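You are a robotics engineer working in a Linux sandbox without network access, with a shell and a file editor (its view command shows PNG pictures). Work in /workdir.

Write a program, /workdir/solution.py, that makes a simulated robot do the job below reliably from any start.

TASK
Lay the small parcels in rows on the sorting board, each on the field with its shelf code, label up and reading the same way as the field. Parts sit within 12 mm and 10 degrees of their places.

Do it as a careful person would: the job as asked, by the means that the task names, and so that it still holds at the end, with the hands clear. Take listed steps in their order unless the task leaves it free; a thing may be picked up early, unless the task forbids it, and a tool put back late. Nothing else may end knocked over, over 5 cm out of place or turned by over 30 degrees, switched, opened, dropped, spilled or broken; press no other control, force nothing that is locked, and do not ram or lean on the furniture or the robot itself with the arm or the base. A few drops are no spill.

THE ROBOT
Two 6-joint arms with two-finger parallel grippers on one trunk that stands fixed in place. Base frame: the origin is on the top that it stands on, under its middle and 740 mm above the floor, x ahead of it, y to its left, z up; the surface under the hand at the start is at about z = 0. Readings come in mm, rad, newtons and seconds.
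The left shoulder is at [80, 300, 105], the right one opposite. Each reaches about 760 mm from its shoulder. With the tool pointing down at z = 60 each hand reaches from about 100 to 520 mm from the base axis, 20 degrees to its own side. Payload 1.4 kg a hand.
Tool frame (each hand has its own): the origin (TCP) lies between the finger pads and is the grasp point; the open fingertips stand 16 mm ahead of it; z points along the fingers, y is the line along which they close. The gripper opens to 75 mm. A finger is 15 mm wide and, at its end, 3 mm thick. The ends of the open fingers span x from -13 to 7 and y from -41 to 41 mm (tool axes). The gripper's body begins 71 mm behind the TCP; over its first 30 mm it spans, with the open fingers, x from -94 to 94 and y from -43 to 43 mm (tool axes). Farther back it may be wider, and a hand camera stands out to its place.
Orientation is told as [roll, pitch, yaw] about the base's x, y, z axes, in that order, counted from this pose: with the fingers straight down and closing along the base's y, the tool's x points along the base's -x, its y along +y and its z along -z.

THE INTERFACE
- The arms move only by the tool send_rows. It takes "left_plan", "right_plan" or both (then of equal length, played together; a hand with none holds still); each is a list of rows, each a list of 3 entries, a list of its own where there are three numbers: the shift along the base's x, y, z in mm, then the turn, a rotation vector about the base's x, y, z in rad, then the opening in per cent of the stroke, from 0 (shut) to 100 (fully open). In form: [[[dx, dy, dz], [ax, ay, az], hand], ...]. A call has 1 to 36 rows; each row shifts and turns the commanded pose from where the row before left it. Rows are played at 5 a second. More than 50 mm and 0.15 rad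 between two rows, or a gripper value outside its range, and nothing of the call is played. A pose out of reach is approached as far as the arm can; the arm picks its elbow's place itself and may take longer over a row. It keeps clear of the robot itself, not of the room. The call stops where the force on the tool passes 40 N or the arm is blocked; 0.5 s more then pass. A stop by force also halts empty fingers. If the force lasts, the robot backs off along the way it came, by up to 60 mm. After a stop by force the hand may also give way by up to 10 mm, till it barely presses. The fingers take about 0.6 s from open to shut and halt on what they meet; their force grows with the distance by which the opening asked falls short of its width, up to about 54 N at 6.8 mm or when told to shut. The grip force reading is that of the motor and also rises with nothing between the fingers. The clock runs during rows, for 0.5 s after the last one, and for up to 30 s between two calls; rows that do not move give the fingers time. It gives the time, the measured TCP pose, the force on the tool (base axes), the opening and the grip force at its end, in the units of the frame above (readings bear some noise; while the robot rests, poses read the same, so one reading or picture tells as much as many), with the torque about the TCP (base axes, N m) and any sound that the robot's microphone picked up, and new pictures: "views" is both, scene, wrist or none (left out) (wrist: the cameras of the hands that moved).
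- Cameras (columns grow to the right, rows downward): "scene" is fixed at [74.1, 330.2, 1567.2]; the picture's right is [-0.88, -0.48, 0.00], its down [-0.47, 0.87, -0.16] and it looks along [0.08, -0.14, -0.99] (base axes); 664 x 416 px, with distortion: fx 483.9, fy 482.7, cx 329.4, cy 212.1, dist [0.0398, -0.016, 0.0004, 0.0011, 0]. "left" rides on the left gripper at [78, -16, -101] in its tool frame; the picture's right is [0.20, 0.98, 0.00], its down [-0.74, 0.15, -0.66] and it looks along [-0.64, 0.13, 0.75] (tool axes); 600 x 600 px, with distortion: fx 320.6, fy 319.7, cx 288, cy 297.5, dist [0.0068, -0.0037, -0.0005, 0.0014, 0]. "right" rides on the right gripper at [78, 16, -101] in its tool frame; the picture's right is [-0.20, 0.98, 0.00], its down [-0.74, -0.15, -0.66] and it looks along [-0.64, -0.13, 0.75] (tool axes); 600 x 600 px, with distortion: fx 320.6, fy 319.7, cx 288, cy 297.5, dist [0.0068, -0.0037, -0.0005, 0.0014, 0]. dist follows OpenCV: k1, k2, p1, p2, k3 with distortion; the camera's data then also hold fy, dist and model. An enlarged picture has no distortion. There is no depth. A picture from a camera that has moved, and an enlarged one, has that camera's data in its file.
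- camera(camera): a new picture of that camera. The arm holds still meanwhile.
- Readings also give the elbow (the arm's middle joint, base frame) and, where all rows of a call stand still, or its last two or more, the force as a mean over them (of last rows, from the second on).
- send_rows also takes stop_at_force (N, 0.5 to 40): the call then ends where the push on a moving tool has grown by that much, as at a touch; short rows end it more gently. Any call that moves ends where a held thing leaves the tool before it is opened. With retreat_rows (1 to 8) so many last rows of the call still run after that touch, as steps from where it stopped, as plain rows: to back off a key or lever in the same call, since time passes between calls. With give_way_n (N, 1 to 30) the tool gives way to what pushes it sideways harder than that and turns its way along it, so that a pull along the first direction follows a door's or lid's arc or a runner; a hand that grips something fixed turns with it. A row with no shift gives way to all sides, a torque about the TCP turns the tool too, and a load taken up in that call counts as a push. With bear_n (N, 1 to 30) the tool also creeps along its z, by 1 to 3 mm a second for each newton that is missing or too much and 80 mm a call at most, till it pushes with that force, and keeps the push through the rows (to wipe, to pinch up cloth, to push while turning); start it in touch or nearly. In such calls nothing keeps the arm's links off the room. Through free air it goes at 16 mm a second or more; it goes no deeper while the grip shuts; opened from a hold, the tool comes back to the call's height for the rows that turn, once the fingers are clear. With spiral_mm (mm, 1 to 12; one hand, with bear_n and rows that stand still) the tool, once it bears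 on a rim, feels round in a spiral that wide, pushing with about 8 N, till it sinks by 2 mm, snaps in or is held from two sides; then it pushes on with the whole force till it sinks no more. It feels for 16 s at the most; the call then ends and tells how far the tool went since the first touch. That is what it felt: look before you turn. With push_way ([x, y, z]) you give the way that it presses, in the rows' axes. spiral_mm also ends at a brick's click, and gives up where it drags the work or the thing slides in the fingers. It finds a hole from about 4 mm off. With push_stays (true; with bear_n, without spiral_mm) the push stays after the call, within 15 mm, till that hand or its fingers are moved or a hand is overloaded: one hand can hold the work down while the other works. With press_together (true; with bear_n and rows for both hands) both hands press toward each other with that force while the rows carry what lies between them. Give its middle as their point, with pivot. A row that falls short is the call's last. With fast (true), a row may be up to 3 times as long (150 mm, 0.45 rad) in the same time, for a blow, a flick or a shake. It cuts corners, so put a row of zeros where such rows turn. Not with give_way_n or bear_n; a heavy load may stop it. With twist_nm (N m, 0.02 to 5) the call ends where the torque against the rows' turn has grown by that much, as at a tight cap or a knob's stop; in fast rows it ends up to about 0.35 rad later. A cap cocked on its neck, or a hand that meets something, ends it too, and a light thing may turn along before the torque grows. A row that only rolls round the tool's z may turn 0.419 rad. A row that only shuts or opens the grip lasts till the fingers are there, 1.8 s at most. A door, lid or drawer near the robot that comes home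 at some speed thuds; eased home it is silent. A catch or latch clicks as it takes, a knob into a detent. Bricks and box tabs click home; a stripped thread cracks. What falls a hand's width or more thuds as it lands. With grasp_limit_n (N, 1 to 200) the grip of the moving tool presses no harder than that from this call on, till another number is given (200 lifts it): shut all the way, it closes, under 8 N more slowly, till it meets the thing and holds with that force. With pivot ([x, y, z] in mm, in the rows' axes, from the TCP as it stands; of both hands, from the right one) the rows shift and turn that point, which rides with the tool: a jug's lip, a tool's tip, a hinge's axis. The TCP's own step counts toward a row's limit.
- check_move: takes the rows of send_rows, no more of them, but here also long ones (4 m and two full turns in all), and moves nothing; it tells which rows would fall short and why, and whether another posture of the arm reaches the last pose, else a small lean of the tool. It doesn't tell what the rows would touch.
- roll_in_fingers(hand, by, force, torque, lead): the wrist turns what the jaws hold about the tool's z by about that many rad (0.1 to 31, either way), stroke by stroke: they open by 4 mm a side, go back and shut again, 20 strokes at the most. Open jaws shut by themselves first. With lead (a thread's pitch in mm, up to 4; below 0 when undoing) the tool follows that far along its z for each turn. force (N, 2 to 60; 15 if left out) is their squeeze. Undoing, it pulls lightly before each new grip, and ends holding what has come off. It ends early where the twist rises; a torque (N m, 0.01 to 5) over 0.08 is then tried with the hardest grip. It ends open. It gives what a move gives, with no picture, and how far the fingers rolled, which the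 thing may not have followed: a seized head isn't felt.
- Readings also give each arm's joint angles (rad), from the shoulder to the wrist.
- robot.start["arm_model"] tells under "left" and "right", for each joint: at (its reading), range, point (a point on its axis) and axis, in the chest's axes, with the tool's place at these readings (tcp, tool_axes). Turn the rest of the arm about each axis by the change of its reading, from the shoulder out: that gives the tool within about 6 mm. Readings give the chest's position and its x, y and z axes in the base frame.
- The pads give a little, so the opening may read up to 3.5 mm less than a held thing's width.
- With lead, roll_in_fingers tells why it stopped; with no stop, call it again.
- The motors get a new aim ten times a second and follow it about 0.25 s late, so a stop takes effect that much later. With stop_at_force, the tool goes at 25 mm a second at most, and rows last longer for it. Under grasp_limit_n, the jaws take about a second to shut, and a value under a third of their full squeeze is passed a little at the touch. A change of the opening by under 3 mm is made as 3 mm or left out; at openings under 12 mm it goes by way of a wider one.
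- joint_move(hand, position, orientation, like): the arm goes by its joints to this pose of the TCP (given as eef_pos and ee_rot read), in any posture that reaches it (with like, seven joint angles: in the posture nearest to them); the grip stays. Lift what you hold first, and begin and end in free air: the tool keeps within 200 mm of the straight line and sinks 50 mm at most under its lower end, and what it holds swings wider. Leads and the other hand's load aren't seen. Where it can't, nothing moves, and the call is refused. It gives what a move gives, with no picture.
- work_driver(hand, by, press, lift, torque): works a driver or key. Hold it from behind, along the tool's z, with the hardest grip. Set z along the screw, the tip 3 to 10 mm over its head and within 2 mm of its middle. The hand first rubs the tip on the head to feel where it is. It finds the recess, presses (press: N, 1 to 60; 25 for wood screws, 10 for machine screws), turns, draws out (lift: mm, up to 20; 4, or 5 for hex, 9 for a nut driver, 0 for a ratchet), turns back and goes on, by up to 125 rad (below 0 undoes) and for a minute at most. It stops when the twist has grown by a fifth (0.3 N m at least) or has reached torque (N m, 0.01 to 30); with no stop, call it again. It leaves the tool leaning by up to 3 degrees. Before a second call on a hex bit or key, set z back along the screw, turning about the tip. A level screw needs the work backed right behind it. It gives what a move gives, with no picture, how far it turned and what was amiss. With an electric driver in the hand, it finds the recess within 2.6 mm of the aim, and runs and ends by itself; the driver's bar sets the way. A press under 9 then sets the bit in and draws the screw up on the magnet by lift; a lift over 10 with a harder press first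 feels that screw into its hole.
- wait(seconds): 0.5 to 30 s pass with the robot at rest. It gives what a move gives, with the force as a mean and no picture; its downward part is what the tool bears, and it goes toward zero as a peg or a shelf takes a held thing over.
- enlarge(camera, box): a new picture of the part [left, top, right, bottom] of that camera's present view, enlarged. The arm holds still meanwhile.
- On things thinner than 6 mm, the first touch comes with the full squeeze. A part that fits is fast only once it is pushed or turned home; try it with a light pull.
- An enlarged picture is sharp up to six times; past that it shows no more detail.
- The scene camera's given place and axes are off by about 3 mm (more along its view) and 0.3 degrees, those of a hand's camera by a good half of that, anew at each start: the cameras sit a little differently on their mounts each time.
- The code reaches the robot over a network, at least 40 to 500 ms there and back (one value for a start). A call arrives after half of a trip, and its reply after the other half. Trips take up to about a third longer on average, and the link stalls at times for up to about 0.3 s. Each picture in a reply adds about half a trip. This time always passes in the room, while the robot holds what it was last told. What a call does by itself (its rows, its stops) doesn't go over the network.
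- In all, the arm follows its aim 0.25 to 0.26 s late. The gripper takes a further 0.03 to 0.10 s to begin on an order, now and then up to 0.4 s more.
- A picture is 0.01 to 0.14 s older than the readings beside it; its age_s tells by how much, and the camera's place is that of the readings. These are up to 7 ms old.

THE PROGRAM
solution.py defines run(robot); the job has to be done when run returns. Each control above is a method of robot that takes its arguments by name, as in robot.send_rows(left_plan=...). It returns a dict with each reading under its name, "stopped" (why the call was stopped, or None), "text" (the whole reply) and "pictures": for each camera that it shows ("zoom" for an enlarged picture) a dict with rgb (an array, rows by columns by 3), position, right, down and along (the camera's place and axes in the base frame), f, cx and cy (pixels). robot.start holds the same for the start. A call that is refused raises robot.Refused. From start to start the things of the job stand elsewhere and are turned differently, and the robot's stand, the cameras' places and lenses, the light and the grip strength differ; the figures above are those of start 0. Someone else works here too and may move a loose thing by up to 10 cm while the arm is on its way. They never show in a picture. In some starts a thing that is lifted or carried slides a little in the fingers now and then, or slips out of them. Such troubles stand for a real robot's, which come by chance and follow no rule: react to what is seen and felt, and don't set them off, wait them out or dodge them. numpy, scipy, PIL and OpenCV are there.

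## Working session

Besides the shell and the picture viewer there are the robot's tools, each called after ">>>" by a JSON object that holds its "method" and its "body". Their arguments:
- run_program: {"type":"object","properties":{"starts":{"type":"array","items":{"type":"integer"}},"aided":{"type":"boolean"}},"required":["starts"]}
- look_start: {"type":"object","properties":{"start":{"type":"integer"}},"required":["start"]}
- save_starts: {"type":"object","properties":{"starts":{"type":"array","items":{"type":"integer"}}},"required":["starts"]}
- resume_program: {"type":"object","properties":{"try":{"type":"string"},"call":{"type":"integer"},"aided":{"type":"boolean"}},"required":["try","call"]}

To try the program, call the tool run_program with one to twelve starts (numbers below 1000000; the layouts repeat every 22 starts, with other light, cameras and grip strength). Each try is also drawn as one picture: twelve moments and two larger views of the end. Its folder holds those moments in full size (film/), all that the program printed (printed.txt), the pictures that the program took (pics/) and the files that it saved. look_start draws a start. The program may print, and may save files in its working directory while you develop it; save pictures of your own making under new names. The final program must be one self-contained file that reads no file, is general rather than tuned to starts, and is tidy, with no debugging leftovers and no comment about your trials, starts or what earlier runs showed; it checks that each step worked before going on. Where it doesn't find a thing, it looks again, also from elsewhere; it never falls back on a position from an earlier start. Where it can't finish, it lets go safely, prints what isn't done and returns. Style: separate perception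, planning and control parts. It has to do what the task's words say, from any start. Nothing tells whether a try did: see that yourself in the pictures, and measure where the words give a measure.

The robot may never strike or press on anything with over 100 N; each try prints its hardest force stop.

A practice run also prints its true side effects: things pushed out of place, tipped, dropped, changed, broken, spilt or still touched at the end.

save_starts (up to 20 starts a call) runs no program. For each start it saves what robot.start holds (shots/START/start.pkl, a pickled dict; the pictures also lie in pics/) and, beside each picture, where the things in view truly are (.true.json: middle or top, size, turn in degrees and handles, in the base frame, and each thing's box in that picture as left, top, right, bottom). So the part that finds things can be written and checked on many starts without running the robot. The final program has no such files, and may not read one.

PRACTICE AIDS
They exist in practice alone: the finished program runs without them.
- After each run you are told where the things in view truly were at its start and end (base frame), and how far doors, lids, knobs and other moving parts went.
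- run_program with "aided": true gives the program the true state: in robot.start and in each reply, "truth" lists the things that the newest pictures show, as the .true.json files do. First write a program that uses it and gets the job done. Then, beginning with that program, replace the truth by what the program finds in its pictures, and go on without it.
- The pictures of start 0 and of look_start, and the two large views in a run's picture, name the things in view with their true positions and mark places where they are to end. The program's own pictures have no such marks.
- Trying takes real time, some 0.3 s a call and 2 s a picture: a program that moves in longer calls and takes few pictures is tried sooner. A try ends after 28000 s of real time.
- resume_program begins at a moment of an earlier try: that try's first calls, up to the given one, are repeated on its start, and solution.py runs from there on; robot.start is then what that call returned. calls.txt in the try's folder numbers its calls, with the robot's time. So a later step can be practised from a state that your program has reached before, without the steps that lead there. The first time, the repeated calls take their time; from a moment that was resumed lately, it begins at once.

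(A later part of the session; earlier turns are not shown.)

```bash
cd /workdir; cat src/70_job.py src/60_control.py
```

```text
# ======================================================================================
# The job
# ======================================================================================

LAST_STRETCH, MOST_SLIDE = 40.0, 24.0
MOST_STEPS, MOST_SETBACKS, MOST_SWEEPS = 90, 25, 2


class Job:
    def __init__(self, robot):
        self.link = Link(robot)
        self.arms = {side: Arm(self.link, side) for side in SIDES}
        self.scene = self.planner = None
        self.working = None     # The arm that moved last.
        self.target = None      # The pose that its tool was to go to.
        self.current = None     # The parcel that was dealt with last.
        self.held = None        # Its box in the tool's frame and the tool's pose as it was taken, while it is held.
        self.surveyed, self.sweeps = False, 0

    @property
    def sides(self):
        """The arms, first the one that is at work."""
        return sorted(SIDES, key=lambda side: side != self.working)

    @property
    def holding(self):
        return self.held is not None and self.arms[self.working].width > self.held[0].size[0] - 10

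    # ---- Moving about

    def rise(self, arm, escapes=4):
        """Lifts an empty hand above the parcels; where the straight way is barred, by way of a step aside."""
        poses = self.planner.climb(arm.side, arm.tool, None)[1:] if self.planner else []
        try:
            if poses:
                arm.go(poses, 21.0)
        except Setback:
            if not escapes:
                raise
            arm.feel_to([step_aside(arm.tool)])
            self.rise(arm, escapes - 1)

    def park(self, sides, posture=PARKS[0]):
        plans = {}
        for arm in (self.arms[side] for side in sides):
            joints = mirrored(arm.side, posture)
            if np.abs(arm.joints - joints).max() > 0.15:
                self.rise(arm)
                arm.opening = STROKE
                plans[arm.side] = arm.swing_rows(joints)
        if plans and (stopped := self.link.send(plans)):
            raise Setback(f"parking was stopped ({stopped})")

    def travel(self, side, goal, load=None):
        """Takes an arm to above a tool pose and gives its camera's view from there."""
        arm = self.arms[side]
        self.park([OTHER[side]])
        self.working, self.target = side, goal
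        if not arm.calibration.samples:
            self.take_bearings(arm)
        arm.go(self.planner.route(side, arm.tool, goal, load))
        return self.look(arm, load)

    def take_bearings(self, arm):
        """Finds out over the board by how much an arm's readings are off."""
        for tool in self.planner.bearing_poses(arm.side):
            arm.go(self.planner.route(arm.side, arm.tool, tool))
            self.look(arm)
            if arm.calibration.samples:
                return
        raise Setback(f"the {arm.side} camera doesn't find the board")

    def view(self, arm):
        return View.from_hand(self.link.picture(arm.side), arm.read, arm.tool, arm.width)

    def look(self, arm, load=None):
        """The hand camera's view, located on the ground where that is possible."""
        tool, view = arm.tool, self.view(arm)
        hidden = self.scene.others(None) + self.scene.fixtures + ([Box(tool @ load.pose, load.size)] if load else [])
        correction = self.scene.ground.locate(view, view.without(hidden, 5), 28 if arm.calibration.samples else 50)
        if correction is not None:
            arm.calibration.learn(arm.read, correction @ tool)
            view.pose = correction @ view.pose
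        return view

    def lower(self, arm, pose, load=None):
        """Brings the tool straight down to a pose that is clear of the parcels."""
        above = self.planner.climb(arm.side, pose, load)[:0:-1]
        arm.go([step for step in above if step[2, 3] < arm.tool[2, 3] + 5] + [pose], 21.0, 14.0)

    # ---- Finding things

    def survey(self):
        """Looks over the whole table; where parcels are missing, also with the arms elsewhere and from the hands."""
        for posture in PARKS:
            self.park(SIDES, posture)
            hidden = TRUNK + [box for arm in self.arms.values() for box in arm_boxes(arm.side, arm.joints)]
            area = WORK_AREA if self.scene is None else WORK_AREA[self.scene.ground.table.distance(WORK_AREA) < 70]
            view = self.link.overhead(area, hidden)
            if self.scene is None and (board := find_board(view)) is not None:
                self.scene = Scene(board)
                self.planner = Planner(self.scene, {side: arm.calibration for side, arm in self.arms.items()})
            if self.scene is not None:
                self.scene.survey(view)
                if self.scene.missing <= 0:
                    break
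        if self.scene is None:
            raise Setback("the board's fields can't be made out")
        self.surveyed = True

    def sweep(self):
        """Has the hand cameras go over the table till no parcel is missing."""
        self.surveyed, self.sweeps = False, self.sweeps + 1
        for spot in self.planner.search_spots():
            side, tool = self.planner.viewpoint(Parcel(Box(spot, np.full(3, USUAL_HEIGHT))), self.sides, False)
            if side is not None and self.scene.missing > 0:
                self.scene.search(self.travel(side, tool), spot)

    def confirm(self, view, parcel):
        """The parcel that a close view shows at this one's place."""
        found = self.scene.examine(view, parcel)
        if found is None:
            raise Setback("a parcel isn't where it was expected")
        self.scene.assign()
        self.current = found
        return found

    def inspect(self, parcel, sideways):
        """Has a hand camera look at a parcel's top, or at one of its long sides."""
        side, tool = self.planner.viewpoint(parcel, self.sides, sideways)
        if side is None:
            raise Setback("a parcel can't be looked at")
        self.arms[side].opening = STROKE
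        view = self.travel(side, tool)
        if self.confirm(view, parcel).label is None and sideways:
            self.scene.find_face(view, parcel)

    # ---- Moving parcels

    def approach(self, parcel, aim, move):
        """Hovers over the grasp until a close look confirms the move. Gives that move, or None if it is off."""
        for _ in range(3):
            arm, tool, before = self.arms[move.side], parcel.box.pose @ move.grasp, aim_for(parcel)
            arm.opening = STROKE
            found = self.confirm(self.travel(move.side, tool), parcel)
            if found is not parcel or aim_for(parcel) != before or (aim == "place" and self.scene.is_placed(parcel)):
                return None
            move = self.planner.move_for(parcel, aim, 2, move.side)
            if move is None:
                break
            distance, angle = gap(tool, parcel.box.pose @ move.grasp)
            if move.side == arm.side and distance < 45 and angle < 0.45:
                return move
        parcel.failures += 1
        return None

    def keep_in_sight(self, arm, parcel, leeway):
        """Follows a parcel's label from close by, so that the fingers are aimed by the same view."""
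        pose = parcel.box.pose
        if parcel.label is not None:
            seen = self.scene.follow(self.view(arm), parcel, True)
            distance, angle = gap(pose, parcel.box.pose)
            if seen is False or distance > leeway or angle > 0.35:
                raise Setback("a parcel has moved from under the hand")

    def pick(self, parcel, move):
        """Takes hold of a parcel."""
        arm, box = self.arms[move.side], parcel.box

        def over_grasp():
            return self.planner.reachable(move.side, box.pose @ shift(z=LAST_STRETCH) @ move.grasp)

        arm.opening, self.target = self.planner.opening_for(parcel, move), box.pose @ move.grasp
        self.lower(arm, over_grasp())
        self.keep_in_sight(arm, parcel, 25)
        if np.linalg.norm(arm.feel_to([over_grasp()] + [box.pose @ shift(z=z) @ move.grasp for z in (20, 0)])) > 8:
            raise Setback("the fingers can't get down beside a parcel")
        self.keep_in_sight(arm, parcel, 12)
        arm.grip(0.0)
        if abs(arm.width - box.size[0]) > 10:
            raise Setback("the fingers didn't close on the parcel")
        pose = inverse(arm.tool) @ box.pose
        across = np.sign(pose[1, 0]) * np.array([0.0, 1.0, 0.0])
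        pose = moved(pose, np.r_[0.0, -pose[1, 3], 0.0, np.cross(pose[:3, 0], across)])
        box.size[0], parcel.eye, parcel.sized = arm.width + 0.5, None, True
        self.scene.lose(parcel)
        self.held = Box(pose, box.size), arm.tool

    def set_down(self, parcel, goal):
        """Carries the held parcel to a pose and opens the fingers there. One that has slid in them touches down early."""
        arm, (load, _) = self.arms[self.working], self.held

        def grounding(tool):
            return shift(z=Box(goal, load.size).corners()[:, 2].min() - Box(tool @ load.pose, load.size).corners()[:, 2].min())

        view = self.travel(arm.side, goal @ inverse(load.pose), load)
        if not self.holding:
            raise Setback("a parcel has slipped from the fingers")
        if parcel.label is not None:
            parcel.box.pose = arm.tool @ load.pose
            fit = parcel.find_label(view, view.usable, IN_HAND)
            if fit.agreement > 0.68:
                load.pose = inverse(arm.tool) @ fit.pose
        tool = self.planner.reachable(arm.side, goal @ inverse(load.pose))
        tool = shift(z=-0.5) @ grounding(tool) @ tool
        self.lower(arm, self.planner.reachable(arm.side, shift(z=LAST_STRETCH) @ tool), load)
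        miss = arm.feel_to([tool])
        if np.hypot(*miss[:2]) > 10 or miss[2] > MOST_SLIDE or not self.holding:
            raise Setback("a parcel can't be set down")
        parcel.box.pose, self.held = grounding(arm.tool) @ arm.tool @ load.pose, None
        arm.grip(load.size[0] + 2 * PLACE_PLAY)
        self.scene.regain(parcel)

    def carry_out(self, parcel, move):
        """Moves a parcel and checks how it has come to lie."""
        arm = self.arms[move.side]
        self.pick(parcel, move)
        self.set_down(parcel, move.goal)
        if move.purpose == "tip":
            parcel.box = landed(parcel.box, self.scene.board)
            arm.go([retreat_from(move.goal) @ arm.tool], 8.0)
            self.rise(arm)
            self.inspect(parcel, False)
        else:
            self.rise(arm)
            self.confirm(self.look(arm), parcel)

    def let_go(self):
        """Leaves the hands empty. A parcel that is still held goes back, or else down where it is."""
        if self.holding:
            arm, (load, taken_at) = self.arms[self.working], self.held
            try:
                self.set_down(self.current, taken_at @ load.pose)
            except Setback:
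                if self.holding:
                    height = Box(arm.tool @ load.pose, load.size).corners()[:, 2].min()
                    arm.feel_to([shift(z=BOARD_TOP - height) @ arm.tool])
        self.held = None
        for arm in self.arms.values():
            if arm.opening == 0.0:
                arm.grip(max(arm.width, 10) + 2 * PLACE_PLAY)

    # ---- The whole

    def step(self):
        """Does the next thing that is to be done; False if there is none."""
        scene, planner = self.scene, self.planner
        pending = [parcel for parcel in scene.parcels if not scene.is_placed(parcel) and parcel.failures < MOST_FAILURES
                   and (parcel.label is None or parcel.code is not None)]
        if perched := [parcel for parcel in pending if parcel.perched]:
            self.current, self.surveyed = perched[0], False
            self.inspect(perched[0], False)
            return True
        blank = any(parcel.label is None for parcel in pending)
        begun = [parcel for parcel in pending if parcel is self.current and (parcel.label is None or not blank)]
        choice = planner.next_move(begun, self.working) or planner.next_move(pending, self.working)
        if choice is None and (unseen := [parcel for parcel in pending if parcel.eye is not None or parcel.suspected]):
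            self.current, self.surveyed = unseen[0], False
            unseen[0].failures += 1
            self.inspect(unseen[0], False)
            return True
        choice = choice or planner.clearing_move(pending, self.working)
        if choice is None:
            return False
        parcel, aim, move = choice
        self.current, self.surveyed = parcel, False
        if aim == "tip" and not parcel.faced:
            self.inspect(parcel, True)
        elif (move := self.approach(parcel, aim, move)) is not None:
            self.carry_out(parcel, move)
            if aim == "clear":
                self.current.failures += 1
                self.current = None
        return True

    def work(self):
        """Goes on till a look over the whole table shows nothing more that can be done."""
        setbacks, unsure = 0, True
        for _ in range(MOST_STEPS):
            try:
                if unsure:
                    self.let_go()
                    self.current = None
                    self.survey()
                    unsure = False
                elif self.scene.missing > 0 and self.sweeps == 0:
                    self.sweep()
                elif self.step():
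                    continue
                elif not self.surveyed:
                    unsure = True
                elif self.scene.drop_suspects() > 0 and self.sweeps < MOST_SWEEPS:
                    self.sweep()
                else:
                    return
            except (Setback, np.linalg.LinAlgError, cv2.error) as setback:
                print(f"Looking again: {setback}.")
                setbacks, unsure = setbacks + 1, True
                if self.current is not None:
                    self.current.failures += 1
                    self.planner.failed[self.working].append(self.target)
                if setbacks >= (MOST_SETBACKS if self.scene else 3):
                    return

    def finish(self):
        """Clears the hands and tells how things stand."""
        try:
            self.let_go()
            self.park(SIDES)
        except Setback as setback:
            print(f"The arms aren't parked: {setback}.")
        if self.scene is None:
            print("Nothing is done: the board wasn't found.")
            return
        done = {parcel.code for parcel in self.scene.parcels if self.scene.is_placed(parcel, 11.0, 0.16)}
        undone = [code for code in self.scene.board.fields if code not in done]
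        print(f"Not done: {', '.join(undone)}." if undone else "Every parcel lies on its field.")


def run(robot):
    job = Job(robot)
    job.work()
    job.finish()
# ======================================================================================
# Control
# ======================================================================================

GRIP_FORCE = 30.0
TOUCH_FORCE = 18.0
MOST_ROWS, MOST_LACK = 36, 12.0


class Setback(Exception):
    """A step didn't work out, or the table isn't as it was last seen."""


class Link:
    """The robot and its latest readings."""

    def __init__(self, robot):
        self.robot, self.reply = robot, robot.start

    def send(self, plans, **options):
        """Plays rows for one hand or both, going on after a row that only just falls short. Gives the reason of a stop."""
        length, played, lack = max(map(len, plans.values())), 0, 0.0
        plans = {side: rows + [[[0, 0, 0], [0, 0, 0], rows[-1][2]]] * (length - len(rows)) for side, rows in plans.items()}
        while played < length:
            try:
                self.reply = self.robot.send_rows(
                    **{f"{side}_plan": rows[played:played + MOST_ROWS] for side, rows in plans.items()}, **options)
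            except self.robot.Refused as refusal:
                return f"refused: {refusal}"
            if self.reply["stopped"]:
                return self.reply["stopped"]
            if "out of reach" not in self.reply["text"]:
                played += MOST_ROWS
                continue
            short = re.search(r"row (\d+):.*?short by ([\d.]+) mm", self.reply["text"])
            if short is None or (lack := lack + float(short[2])) > MOST_LACK:
                return "out of reach"
            played += int(short[1])
        return None

    def picture(self, camera):
        return self.robot.camera(camera=camera)["pictures"][camera]

    def overhead(self, area, hidden):
        """A sharp view of the points of an area, joined from enlarged pictures of the scene camera."""
        overview = View.of(self.picture("scene"))
        tiles = [View.of(self.robot.enlarge(camera="scene", box=box)["pictures"]["zoom"])
                 for box in tile_boxes(overview, area, SURVEY_SHEET.pitch)]
        view = overhead_view(overview, tiles, SURVEY_SHEET)
        view.usable = view.without(hidden, 0)
        return view


class Arm:
    """Moves one tool to true poses. Each move starts from the measured pose, so errors don't add up."""

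    def __init__(self, link, side):
        self.link, self.side, self.calibration = link, side, Calibration(side)
        self.opening = STROKE

    @property
    def read(self):
        pose = shift(*self.link.reply[f"{self.side}_eef_pos"])
        pose[:3, :3] = Rotation.from_euler("xyz", self.link.reply[f"{self.side}_ee_rot"]).as_matrix()
        return pose @ DOWN

    @property
    def tool(self):
        return self.calibration.true(self.read)

    @property
    def joints(self):
        return joints_for(self.side, self.read)

    @property
    def width(self):
        return self.link.reply[f"{self.side}_gripper_width"]

    def rows(self, reads, stride):
        """Rows that pass through these poses of the motors and then stand still."""
        grip, rows = float(100 * self.opening / STROKE), []
        reads = [attainable(self.side, pose) for pose in reads]
        for start, goal in zip([self.read] + reads, reads):
            step = difference(start, goal)
            count = int(max(np.linalg.norm(step[:3]) / stride, np.linalg.norm(step[3:]) / 0.14)) + 1
            rows += [[(step[:3] / count).tolist(), (step[3:] / count).tolist(), grip]] * count
        return rows + [[[0, 0, 0], [0, 0, 0], grip]]

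    def follow(self, poses, stride, **options):
        """Goes through true poses; gives the reason if that was stopped."""
        return self.link.send({self.side: self.rows([self.calibration.read(pose) for pose in poses], stride)}, **options)

    def go(self, poses, stride=48.0, slack=35.0):
        """Goes through true poses in free air, and makes sure that it got there."""
        stopped = self.follow(poses, stride)
        if stopped or self.settle(poses[-1]) > slack:
            raise Setback(f"the {self.side} arm didn't get through" + (f" ({stopped})" if stopped else ""))

    def feel_to(self, poses):
        """Goes slowly through true poses where it may meet something. Gives the shift from the last to where it got."""
        stopped = self.follow(poses, 6.0, stop_at_force=TOUCH_FORCE)
        if 3.5 < gap(self.tool, poses[-1])[0] < 12:
            stopped = self.follow(poses[-1:], 6.0, stop_at_force=TOUCH_FORCE)
        if not stopped:
            self.settle(poses[-1])
        return difference(poses[-1], self.tool)[:3]

    def settle(self, aim):
        """Takes back the part of a move that something has kept the soft arm from making, and gives its length."""
        miss = difference(aim, self.tool)
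        if np.linalg.norm(np.r_[miss[:2], max(miss[2], 0)]) > 12:
            self.follow([moved(self.tool, miss)], 21.0)
        return np.linalg.norm(miss[:3])

    def swing_rows(self, joints):
        """Rows that turn all joints evenly to these angles."""
        count = int(np.abs(joints - self.joints).max() / 0.09) + 2
        return self.rows([forward(self.side, q) for q in np.linspace(self.joints, joints, count)[1:]], 48.0)

    def grip(self, opening):
        self.opening = float(np.clip(opening, 0.0, STROKE))
        return self.link.send({self.side: self.rows([], 1.0)}, grasp_limit_n=GRIP_FORCE)
```

```bash
cd /workdir; cat src/50_planning.py
```

```text
# ======================================================================================
# Planning
# ======================================================================================

PICK_PLAYS, PLACE_PLAY = (10.0, 15.0, 8.0, 6.0, 4.5, 3.0), 5.0
LEAST_BITE, TIP_RETREAT = 9.0, 50.0
LOOK_HEIGHT = 115.0
MOVE_COST, AWKWARD = 4.0, 6.0
MOST_FAILURES = 7
MIDDLE = np.array([290.0, 0.0])
# Leans, twists and sideways offsets of a grasp, for the edge of the reach; the parcel follows the fingers as they shut.
LEANS = np.array([(lean, 0.0, 0.0) for lean in (0.0, 0.12, -0.12, 0.24, -0.24, 0.35, -0.35)])
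SLANTS = np.array(list(itertools.product(LEANS[:, 0], (0.0, 0.2, -0.2, 0.4, -0.4), (0.0, 5.0, -5.0, 10.0, -10.0))))


@dataclass(eq=False)
class Move:
    """One arm takes a parcel by a grasp, given in the parcel's frame, and lets go of it at a pose."""
    side: str
    grasp: np.ndarray
    goal: np.ndarray
    purpose: str
    cost: float


def aim_for(parcel):
    return "place" if parcel.label is not None else "clear" if parcel.printed else "tip"


def grip_depth(box, purpose):
    """How far below a parcel's top the fingers end."""
    return np.clip(box.size[2] - (17 if purpose == "tip" else 9), 15, 29)


def grasps_for(box, purpose):
    """Tool poses in a parcel's frame, closing across its width, with the cost of each."""
    poses, costs = [], []
    for heading, pitch, along, shallow in itertools.product(
            (90, -90), (0, 10, 20, 30, 40, -10, -20), (0, -15, 15, -32, 32), (False, True)):
        depth = 15.0 if shallow else grip_depth(box, purpose)
        poses.append(turn("z", np.radians(heading)) @ shift(x=along, z=TIP - depth) @ turn("y", -np.radians(pitch)) @ DOWN)
        costs.append((pitch / 20) ** 2 + abs(along) / 12 + AWKWARD * (shallow + (abs(along) > 20)))
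    return np.array(poses), np.array(costs)


def tip_heights(grasps, opening):
    """How high the two fingertips are for each tool pose."""
    return apply_each(grasps, np.array([(0, -opening / 2, TIP), (0, opening / 2, TIP)]))[..., 2]


def slanted(box, grasps, lean, twist, offset):
    """The grasps at a slant, raised as far as keeps the lower finger off the ground."""
    poses = shift(z=-12) @ turn("y", lean) @ shift(z=12) @ grasps @ turn("z", twist) @ shift(y=offset)
    poses[:, 2, 3] += np.maximum(5 - box.size[2] - tip_heights(poses, STROKE).min(1), 0)
    return poses


def tipped(box, spot):
    """The pose in which a parcel is held over one edge, about to lie down on a spot with its x up."""
    width, _, height = box.size
    angle = np.clip(np.arctan2(width, height) + 0.28, 1.05, 1.35)
    finger_room = (PLACE_PLAY + 4) * np.sin(angle) - (height - grip_depth(box, "tip")) * np.cos(angle)
    return spot @ shift(x=height / 2, z=max(finger_room + 2, 0)) @ turn("y", -angle) @ shift(x=width / 2, z=height)


def landed(box, board):
    """The box of a parcel that was let go over one edge, once it has lain down."""
    spot = level(*apply(box.pose, (-box.size[0] / 2, 0, -box.size[2]))[:2], 0, np.arctan2(-box.pose[0, 1], box.pose[1, 1]))
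    spot = spot @ shift(x=-box.size[2] / 2)
    return Box(spot @ shift(z=board.floor_at(spot) + box.size[0]), box.size[::-1].copy())


def retreat_from(tipping):
    """The level shift that draws the lower finger from under a tipped parcel."""
    return shift(*TIP_RETREAT * tipping[:2, 2] / np.linalg.norm(tipping[:2, 2]))


def step_aside(tool):
    """The tool's pose a little higher, and farther from the part of the robot that is nearest to the hand."""
    middle = apply(tool, (0, 0, -70))
    away = middle[:2] - min(TRUNK + FOOTINGS, key=lambda box: box.distance(middle)).pose[:2, 3]
    return shift(*25 * away / np.linalg.norm(away), 12) @ tool


def clearances(poses, points, obstacles):
    """For each pose, how far the points that ride on it stay from the obstacles, up to 20 mm."""
    room = np.full(len(poses), 20.0)
    spread = np.linalg.norm(points, axis=1).max()
    for box in obstacles:
        near = box.distance(poses[:, :3, 3]) < spread + 20
        if near.any():
            room[near] = np.minimum(room[near], box.distance(apply_each(poses[near], points)).min(1))
    return room


class Planner:
    """Chooses arms, grasps, resting places and ways."""

    def __init__(self, scene, calibrations):
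        self.scene, self.calibrations = scene, calibrations
        self.failed = {side: [] for side in SIDES}      # Tool poses at which something didn't work out.

    def obstacles(self, parcel):
        return [other.bulk for other in self.scene.parcels if other is not parcel] + self.scene.fixtures

    def room(self, side, tools):
        """The room that the joints have: the robot goes by their readings, but their end stops are where they truly are."""
        return np.minimum(joint_room(side, self.calibrations[side].joints(tools)), limit_room(joints_for(side, tools)) + 0.01)

    def stance_costs(self, side, tools, opening, obstacles):
        """How awkward these tool poses are for an arm; infinite where it can't go."""
        there, above = self.room(side, tools), self.room(side, shift(z=20) @ tools)
        points = hand_points(side, min(opening, STROKE))
        lowest = (tools[:, 2, :3] @ points.T).min(1) + tools[:, 2, 3]
        able = (there > 0.01) & (above > 0) & (lowest > 2)
        room, clear = np.minimum(there - 0.05, above)[able], clearances(tools[able], points, obstacles)
        costs = np.full(len(tools), np.inf)
        costs[able] = np.where(clear > -2, 1.5 * np.exp(-room / 0.1) + 200 * np.maximum(-room, 0) + 3 * np.exp(-clear / 4), np.inf)
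        for pose in self.failed[side]:
            alike = (tools[:, :3, :3] * pose[:3, :3]).sum((1, 2)) > 2.9
            costs[alike & (np.linalg.norm((tools - pose)[:, :3, 3], axis=1) < 30)] += AWKWARD
        return costs

    def hold_costs(self, poses, grasps, opening, obstacles):
        """Costs of holding a parcel at each pose (rows) with each arm and grasp (columns)."""
        tools = (poses[:, None] @ grasps).reshape(-1, 4, 4)
        return np.hstack([self.stance_costs(side, tools, opening, obstacles).reshape(len(poses), len(grasps)) for side in SIDES])

    def free_spots(self, size, obstacles):
        """Poses on the ground where a box of this size can lie flat and free, with the cost of each."""
        scene, points = self.scene, rim_points(size + (10, 10, 0)) + (0, 0, size[2])
        spots = np.array([level(x, y, 0, yaw) for x in range(135, 450, 35) for y in range(-385, 386, 35)
                          for yaw in np.arange(8) * np.pi / 4])
        foot = apply_each(spots, points * (1, 1, 0))
        on_board = scene.board.plate.distance(foot + (0, 0, 1)) < 0
        inside = Box(scene.ground.table.pose, scene.ground.table.size - (80, 80, 0)).distance(foot - (0, 0, 1)) < 0
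        spots[on_board.all(1), 2, 3] = BOARD_TOP
        spots = spots[inside.all(1) & (on_board.all(1) | ~on_board.any(1))]
        clear = clearances(spots, points, obstacles)
        costs = 2 * np.exp(-clear / 10) + np.linalg.norm(spots[:, :2, 3] - MIDDLE, axis=1) / 150
        return spots[clear > 8], costs[clear > 8]

    def goals(self, parcel, obstacles, purpose):
        """Poses at which to let go of a parcel for this purpose, with the cost of each."""
        box = parcel.box
        if purpose == "place":
            offsets = np.array([0.0, -2.5, 2.5])
            poses = np.array([self.scene.place_of(parcel) @ shift(x=offset) for offset in offsets])
            free = clearances(poses, rim_points(box.size), obstacles) > 3
            return poses[free], np.abs(offsets[free]) / 2.5
        if purpose == "tip":
            spots, costs = self.free_spots(box.size[::-1] + (30, 10, 0), obstacles)
            poses = tipped(box, spots)
        else:
            spots, costs = self.free_spots(box.size, obstacles + [Box(shift(z=50) @ self.scene.board.plate.pose,
                                                                     self.scene.board.plate.size + (0, 0, 50))])
            poses = spots @ shift(z=box.size[2])
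        return poses, costs

    def first_grasps(self, box, purpose, obstacles):
        """The grasps worth weighing and the cost of each as such; for each arm and grasp, its best slant and the cost of that."""
        grasps, costs = grasps_for(box, purpose)
        body = Box(box.pose, box.size + (14, 14, 0))
        options, stances = [], []
        for slants, opening, avoided in ((LEANS, box.size[0] + 2 * PLACE_PLAY, obstacles), (SLANTS, STROKE, obstacles + [body])):
            poses = np.vstack([slanted(box, grasps, *slant) for slant in slants])
            biting = np.tile(tip_heights(poses, box.size[0]).max(1) < -LEAST_BITE, 2)
            by_arm = np.where(biting, self.hold_costs(box.pose[None], poses, opening, avoided)[0], np.inf).reshape(2, len(slants), -1)
            options.append(poses.reshape(len(slants), -1, 4, 4))
            stances.append(np.hstack(by_arm) + (np.abs(slants) @ (30, 20, 0.3))[:, None])
            if (stances[0] + np.tile(costs, 2)).min() < 2 * AWKWARD:
                break
        options, stances = np.vstack(options), np.vstack(stances)
        kept = costs < AWKWARD
        kept[np.argsort(costs + stances.reshape(-1, len(grasps)).min(0))[:6]] = True
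        columns = np.flatnonzero(np.tile(kept, 2))
        return grasps[kept], costs[kept], options[stances.argmin(0)[columns], columns % len(grasps)], stances.min(0)[columns]

    def move_for(self, parcel, purpose, rests, arm):
        """The first move of the best way to place, tip or clear away a parcel with up to so many rests, or None."""
        box, obstacles = parcel.box, self.obstacles(parcel)
        grasps, grasp_costs, slants, slant_costs = self.first_grasps(box, purpose, obstacles)
        goals, goal_costs = self.goals(parcel, obstacles, purpose)
        if not len(goals) or np.isinf(slant_costs).all():
            return None
        if slant_costs.min() > AWKWARD:
            for column in np.flatnonzero(np.isfinite(slant_costs)):
                side = SIDES[column // len(grasps)]
                way = np.array(self.climb(side, box.pose @ slants[column], None))
                slant_costs[column] += 400 * max(0.03 - self.room(side, way).min(), 0)
        wide, narrow = box.size[0] + 2 * PICK_PLAYS[0], box.size[0] + 2 * PLACE_PLAY
        taking = np.tile(grasp_costs, 2) + MOVE_COST
        ending = self.hold_costs(goals, grasps, narrow, obstacles) + goal_costs[:, None]
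        if purpose == "tip":
            ending += self.hold_costs(np.array([retreat_from(goal) @ goal for goal in goals]), grasps, narrow, obstacles)
        change = np.repeat([side != arm for side in SIDES], len(grasps))
        first = taking + slant_costs + change * (0.4 + 0.3 * slant_costs.min())
        options = [(first + ending, goals, purpose)]
        if rests and options[0][0].min() > 2.3 * MOVE_COST:
            spots, spot_costs = self.free_spots(box.size, obstacles)
            spots = spots @ shift(z=box.size[2])
            resting, onward = self.hold_costs(spots, grasps, wide, obstacles), ending.min(0)
            for _ in range(rests if len(spots) else 0):
                by_spot = resting + ((resting + taking + onward).min(1) + spot_costs)[:, None]
                options.append((first + by_spot, spots, "rest"))
                onward = by_spot.min(0)
        costs, poses, purpose = min(options, key=lambda option: option[0].min())
        row, column = np.unravel_index(costs.argmin(), costs.shape)
        if np.isinf(costs[row, column]):
            return None
        return Move(SIDES[column // len(grasps)], slants[column], poses[row], purpose, costs[row, column])

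    def next_move(self, parcels, arm):
        """Which parcel to move now, why, and how. Those that need room to rest or turn go while the middle is free."""
        def urgency(parcel):
            if parcel.box.corners()[:, 2].max() > parcel.box.size[2] + BOARD_TOP + 7:
                return parcel.failures - 2, 0, 0.0
            if parcel.label is None:
                return parcel.failures - 1, 0, 0.0
            x, y = self.scene.place_of(parcel)[:2, 3]
            move = self.move_for(parcel, "place", 0, arm)
            if move is None or move.cost > 2.3 * MOVE_COST:
                return parcel.failures, 2, -abs(y) - x
            return parcel.failures, 1 if abs(y) > 150 else 3, 500 * (move.side != arm) - x

        for parcel in sorted(parcels, key=urgency):
            if move := self.move_for(parcel, aim_for(parcel), 2, arm):
                return parcel, aim_for(parcel), move
        return None

    def clearing_move(self, stuck, arm):
        """A move that takes a parcel away which lies on the field of one that is stuck, or close beside that."""
        places = [Box(self.scene.place_of(parcel), parcel.box.size) for parcel in stuck if parcel.code is not None]
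        for near, margin in ((places, 8), ([parcel.box for parcel in stuck], 25)):
            for parcel in self.scene.parcels:
                in_the_way = any(spacing(parcel.box, box) < margin for box in near if box is not parcel.box)
                if in_the_way and parcel.failures < MOST_FAILURES and (move := self.move_for(parcel, "clear", 1, arm)):
                    return parcel, "clear", move
        return None

    def opening_for(self, parcel, move):
        """The opening with which the fingers pass best between a parcel and its neighbours."""
        tool, width, obstacles = (parcel.box.pose @ move.grasp)[None], parcel.box.size[0], self.obstacles(parcel)

        def room(play):
            points = hand_points(move.side, width + 2 * play)
            return min(9, clearances(tool, points, [parcel.box])[0], clearances(tool, points, obstacles)[0] + 1,
                       apply(tool[0], points)[:, 2].min() + 3)

        return min(width + 2 * max(PICK_PLAYS, key=room), STROKE)

    def search_spots(self):
        """Places spread over the part of the table that the arms reach, first those hidden from the scene camera."""
        def shown(spot):
            return min(self.scene.overview.sample(Sheet.covering(spot, 160, 160, 10).points())[1].mean(), 0.9)

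        spots = [level(x, y, USUAL_HEIGHT, 0) for y in range(-660, 661, 165) for x in (120, 265, 410)]
        return sorted((spot for spot in spots if self.scene.ground.table.distance(spot[:3, 3] * (1, 1, 0)) < 30
                       and min(box.distance(spot[:3, 3]) for box in TRUNK + FOOTINGS) > 20), key=shown)

    def viewpoint(self, parcel, sides, sideways):
        """One of these arms, the first if it will do, and a tool pose to see a parcel's top or long side from."""
        box, obstacles, best = parcel.box, self.obstacles(parcel), (np.inf, None, None)
        for side, heading, back in itertools.product(sides, np.arange(16) * np.pi / 8, (0, 40, 80, 130)):
            tool = level(*box.pose[:2, 3], LOOK_HEIGHT, yaw_of(box.pose) + heading) @ shift(x=-back) @ DOWN
            tool = self.reachable(side, tool)
            cost = self.stance_costs(side, shift(z=-20) @ tool[None], STROKE, obstacles)[0] + 2.0 * (side != sides[0])
            cost += 4 * tilt_of(tool @ DOWN) + abs(back - (80 if sideways else 0)) / 60
            if sideways:
                eye = apply(tool, (78, 0, -101))
                face = apply(box.pose, (np.sign(-np.cos(heading)) * box.size[0] / 2, 0, -0.6 * box.size[2]))
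                hidden = clearances(np.eye(4)[None], np.linspace(face, eye, 20)[1:], obstacles)[0]
                cost += 6 * np.sin(heading) ** 2 + 4 * np.exp(-max(hidden, -5) / 6)
            else:
                cost += 1.5 * np.cos(heading) ** 2
            best = min(best, (cost, side, tool), key=lambda option: option[0])
        return best[1:]

    def bearing_poses(self, side):
        """Tool poses from which an arm's camera sees the board, whose print can't be mistaken as the checks can."""
        spots = [pose[:2, 3] - MOUNTS[side][:2] for pose in self.scene.board.fields.values()]
        spots = sorted((spot for spot in spots if np.linalg.norm(spot) > 230), key=lambda spot: abs(np.linalg.norm(spot) - 290))
        middle = self.scene.board.plate.pose[:2, 3] - MOUNTS[side][:2]
        for spot in spots[:3]:
            swing = np.arctan2(*spot[::-1])
            roll = np.clip(wrap(np.arctan2(*(middle - spot)[::-1]) - swing), -1.4, 1.4)
            yield self.reachable(side, level(*(MOUNTS[side][:2] + spot), LOOK_HEIGHT + 15, swing + roll) @ DOWN)

    def reachable(self, side, tool):
        """The pose, with the fingers leaned from the shoulder or toward it as little as it takes to get there."""
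        x, y = tool[:2, 3] - MOUNTS[side][:2]
        axis, leans = np.array([y, -x, 0.0]) / np.hypot(x, y), 0.035 * np.array(sorted(range(-10, 20), key=abs))
        options = np.tile(tool, (len(leans), 1, 1))
        options[:, :3, :3] = Rotation.from_rotvec(leans[:, None] * axis).as_matrix() @ tool[:3, :3]
        return options[np.argmax(np.minimum(self.room(side, options), 0.04))]

    def climb(self, side, tool, load):
        """Poses from the given one straight up till hand and load are above all parcels."""
        points = np.vstack([hand_points(side, STROKE), load.corners() if load else np.empty((0, 3))])
        tallest = max([TALLEST] + [parcel.bulk.corners()[:, 2].max() for parcel in self.scene.parcels])
        height, poses = tallest + (22 if load else 42), [tool]
        while (lack := height - apply(poses[-1], points)[:, 2].min()) > 1:
            poses.append(self.reachable(side, shift(z=poses[-1][2, 3] - tool[2, 3] + min(lack, 20)) @ tool))
        return poses

    def route(self, side, start, goal, load=None):
        """Poses that lead up from the start and round, over the table, to above the goal."""
        calibration = self.calibrations[side]
        up, end = self.climb(side, start, load), self.climb(side, goal, load)[-1]
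        first, last = calibration.joints(up[-1]), calibration.joints(end)
        front = max(start[0, 3], goal[0, 3], self.scene.ground.table.corners()[:, 0].max() - 110)
        sweep = []
        for joints in np.linspace(first, last, int(np.abs(last - first).max() / 0.11) + 2)[1:-1]:
            tool = calibration.true(forward(side, joints))
            crowding = 20 - clearances(tool[None], hand_points(side, STROKE), TRUNK)[0]
            tool[0, 3] = min(tool[0, 3] + crowding, front if load else np.inf)
            sweep.append(self.climb(side, self.reachable(side, tool), load)[-1])
        return up[1:] + sweep + [end]
```

```bash
cd /workdir; cat dev/tr.sh; cat dev/debug.py; wc -l runs/016_start49/trace.txt; cat runs/016_start49/printed.txt | cut -c1-200 | head -60
```

```text
#!/bin/bash
# tr.sh run start from to
awk -F'[][]' -v a=$3 -v b=$4 '($2>=a && $2<=b)' /workdir/runs/$1_start$2/trace.txt | grep -v "fit ground" | sed 's/np.float64//g' | cut -c1-${5:-200}


# ---------------- development logging (not part of the final program) ----------------
import pickle as _pickle, time as _time, traceback as _traceback
_T0 = _time.time()
_out = open("trace.txt", "w")
_state = dict(call=0, reply=None, truth={})
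_SIZES = dict(zip([f"{a}-{b}" for a in (8, 11) for b in range(1, 7)], [(52,108,50),(50,104,42),(46,88,54),(54,100,36),(48,110,46),(52,92,40),(48,98,33),(54,106,45),(46,102,38),(50,86,48),(52,96,31),(47,94,43)]))
def _log(*a):
    print(f"[{_state['call']}]", *a, file=_out, flush=True)
def _p(pose):
    return f"({pose[0,3]:.1f},{pose[1,3]:.1f},{pose[2,3]:.1f} y{np.degrees(yaw_of(pose)):.1f} t{np.degrees(min(tilt_of(pose),tilt_of(pose@DOWN))):.1f})"
def _d(a, b):
    d = difference(a, b)
    return f"{d[:3].round(1)} {np.degrees(d[3:]).round(1)}"
def _true_near(pose):
    ts = list(_state["truth"].items())
    if not ts: return ""
    k, t = min(ts, key=lambda kt: np.linalg.norm(np.array(kt[1]["centre"][:2]) - pose[:2, 3]))
    return f"true {k} {t['centre']} y{t['yaw']} t{t['tilt']}"
class _Recorder:
    def __init__(self, robot):
        self._robot, self.start, self.Refused = robot, robot.start, robot.Refused
        self._file = open("replies.pkl", "wb")
        self._keep("start", {}, robot.start)
    def _keep(self, name, kw, reply):
        slim = dict(reply)
        slim["pictures"] = {c: {k: (cv2.imencode(".png", v)[1].tobytes() if k == "rgb" else v) for k, v in p.items()} for c, p in (reply.get("pictures") or {}).items()}
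        _pickle.dump((name, kw, slim), self._file); self._file.flush()
        for t in reply.get("truth") or []:
            if "parcel" in t["name"]:
                k = min(_SIZES, key=lambda k: np.abs(np.array(_SIZES[k]) - t["size"]).sum())
                _state["truth"][k] = t
        _state["reply"] = reply
    def __getattr__(self, name):
        def call(**kw):
            _state["call"] += 1
            reply = getattr(self._robot, name)(**kw)
            self._keep(name, kw, reply)
            if name == "send_rows":
                sides = [s for s in SIDES if f"{s}_plan" in kw]
                _log("   rows", sides[0][0], len(kw[sides[0] + "_plan"]), f"t={reply['time_s']}", "F", reply[sides[0] + "_wrist_force"], "w", reply[sides[0] + "_gripper_width"], reply[sides[0] + "_grip_force"], reply["stopped"] or "", {k: v for k, v in reply.items() if not k.startswith(("left_", "right_", "chest", "time_s", "text", "pictures", "stopped", "truth")) and "joints allow" not in k} or "")
            return reply
        return call
def _wrap(cls, name, after=None, before=None):
    old = getattr(cls, name)
    def new(self, *a, **k):
        if before: before(self, *a, **k)
        r = old(self, *a, **k)
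        if after: after(r, self, *a, **k)
        return r
    setattr(cls, name, new)
_wrap(Pattern, "fit", lambda r, s, v, u, pose, spread, sc: (s.pitch > 1 or v.eye[2] < 600) and _log("     fit", "ground" if s.pitch > 1 else "label", f"ag {r.agreement:.2f} area {r.area / (100 if s.pitch > 1 else s.area):.2f}", _d(pose, r.pose)))
_wrap(Ground, "locate", lambda r, s, *a: r is None and _log("   NOT LOCATED"))
_wrap(Calibration, "learn", None, lambda s, read, true: _log("   located", s.side[0], _p(true), "miss", _d(s.true(read), true)))
_wrap(Arm, "follow", lambda r, s, poses, *a, **k: poses and _log("   ->", _p(poses[-1]), "err", _d(poses[-1], s.tool)))
_wrap(Scene, "survey", lambda r, s, v: [_log("survey", len(s.parcels))] + [_log("   ", p.code, _p(p.box.pose), p.box.size.round(1), "" if p.eye is None else "guess", "perched" if p.perched else "", "suspected" if p.suspected else "", _true_near(p.box.pose)) for p in s.parcels])
_wrap(Scene, "examine", lambda r, s, v, p: _log("  examine", p.code, "->", r and (_p(r.box.pose), r.box.size.round(1).tolist(), r.label is not None and sorted([(round(x), k) for k, x in r.readings[-1].items()])[::-1][:2]), _true_near(p.box.pose)))
_wrap(Outline, "fit", lambda r, s, g, *a: s.view.eye[2] < 600 and _log("     outline", _d(g.pose, r.pose), r.size.round(1), "support", np.round(s.support(r), 2)))
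_old_share = print_share
def print_share(*a):
    r = _old_share(*a); _log("  print share", r); return r
_wrap(Job, "approach", None, lambda s, p, aim, m: _log("MOVE", p.code, aim, m.side, m.purpose, "from", _p(p.box.pose), "to", _p(m.goal), "grasp", _p(m.grasp), f"cost {m.cost:.1f}", f"real {_time.time() - _T0:.0f}"))
_wrap(Job, "pick", lambda r, s, p, m: _log("  held", _p(s.held[0].pose), s.held[0].size.round(1), m.purpose, "to", _p(m.goal)))
_wrap(Job, "keep_in_sight", lambda r, s, a, p, l: _log("   sight", _p(p.box.pose), _true_near(p.box.pose)))
_wrap(Job, "sweep", None, lambda s: _log("SWEEP"))
_wrap(Job, "inspect", None, lambda s, p, sw: _log("INSPECT", p.code, _p(p.box.pose), "sideways" if sw else "top", "perched" if p.perched else ""))
_old_init = Setback.__init__
def _init(self, *a):
    _old_init(self, *a); _log("SETBACK", *a)
Setback.__init__ = _init
_run = run
def run(robot):
    try:
        _run(_Recorder(robot))
    except BaseException:
        _log(_traceback.format_exc()); raise
    _log("END real %.0f cpu %.0f" % (_time.time() - _T0, _time.process_time()))
2333 runs/016_start49/trace.txt
Looking again: a parcel isn't where it was expected.
Looking again: a parcel isn't where it was expected.
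Looking again: a parcel isn't where it was expected.
Looking again: a parcel isn't where it was expected.
Looking again: a parcel can't be set down.
Looking again: a parcel can't be set down.
Looking again: a parcel can't be set down.
Looking again: a parcel can't be set down.
Looking again: a parcel isn't where it was expected.
Looking again: a parcel can't be set down.
Looking again: a parcel can't be set down.
Looking again: a parcel can't be set down.
Looking again: a parcel can't be set down.
Looking again: a parcel can't be set down.
Looking again: a parcel can't be set down.
Looking again: a parcel can't be set down.
Looking again: a parcel can't be set down.
Looking again: a parcel can't be set down.
Looking again: a parcel can't be set down.
Not done: 11-3, 11-4, 8-4.
```

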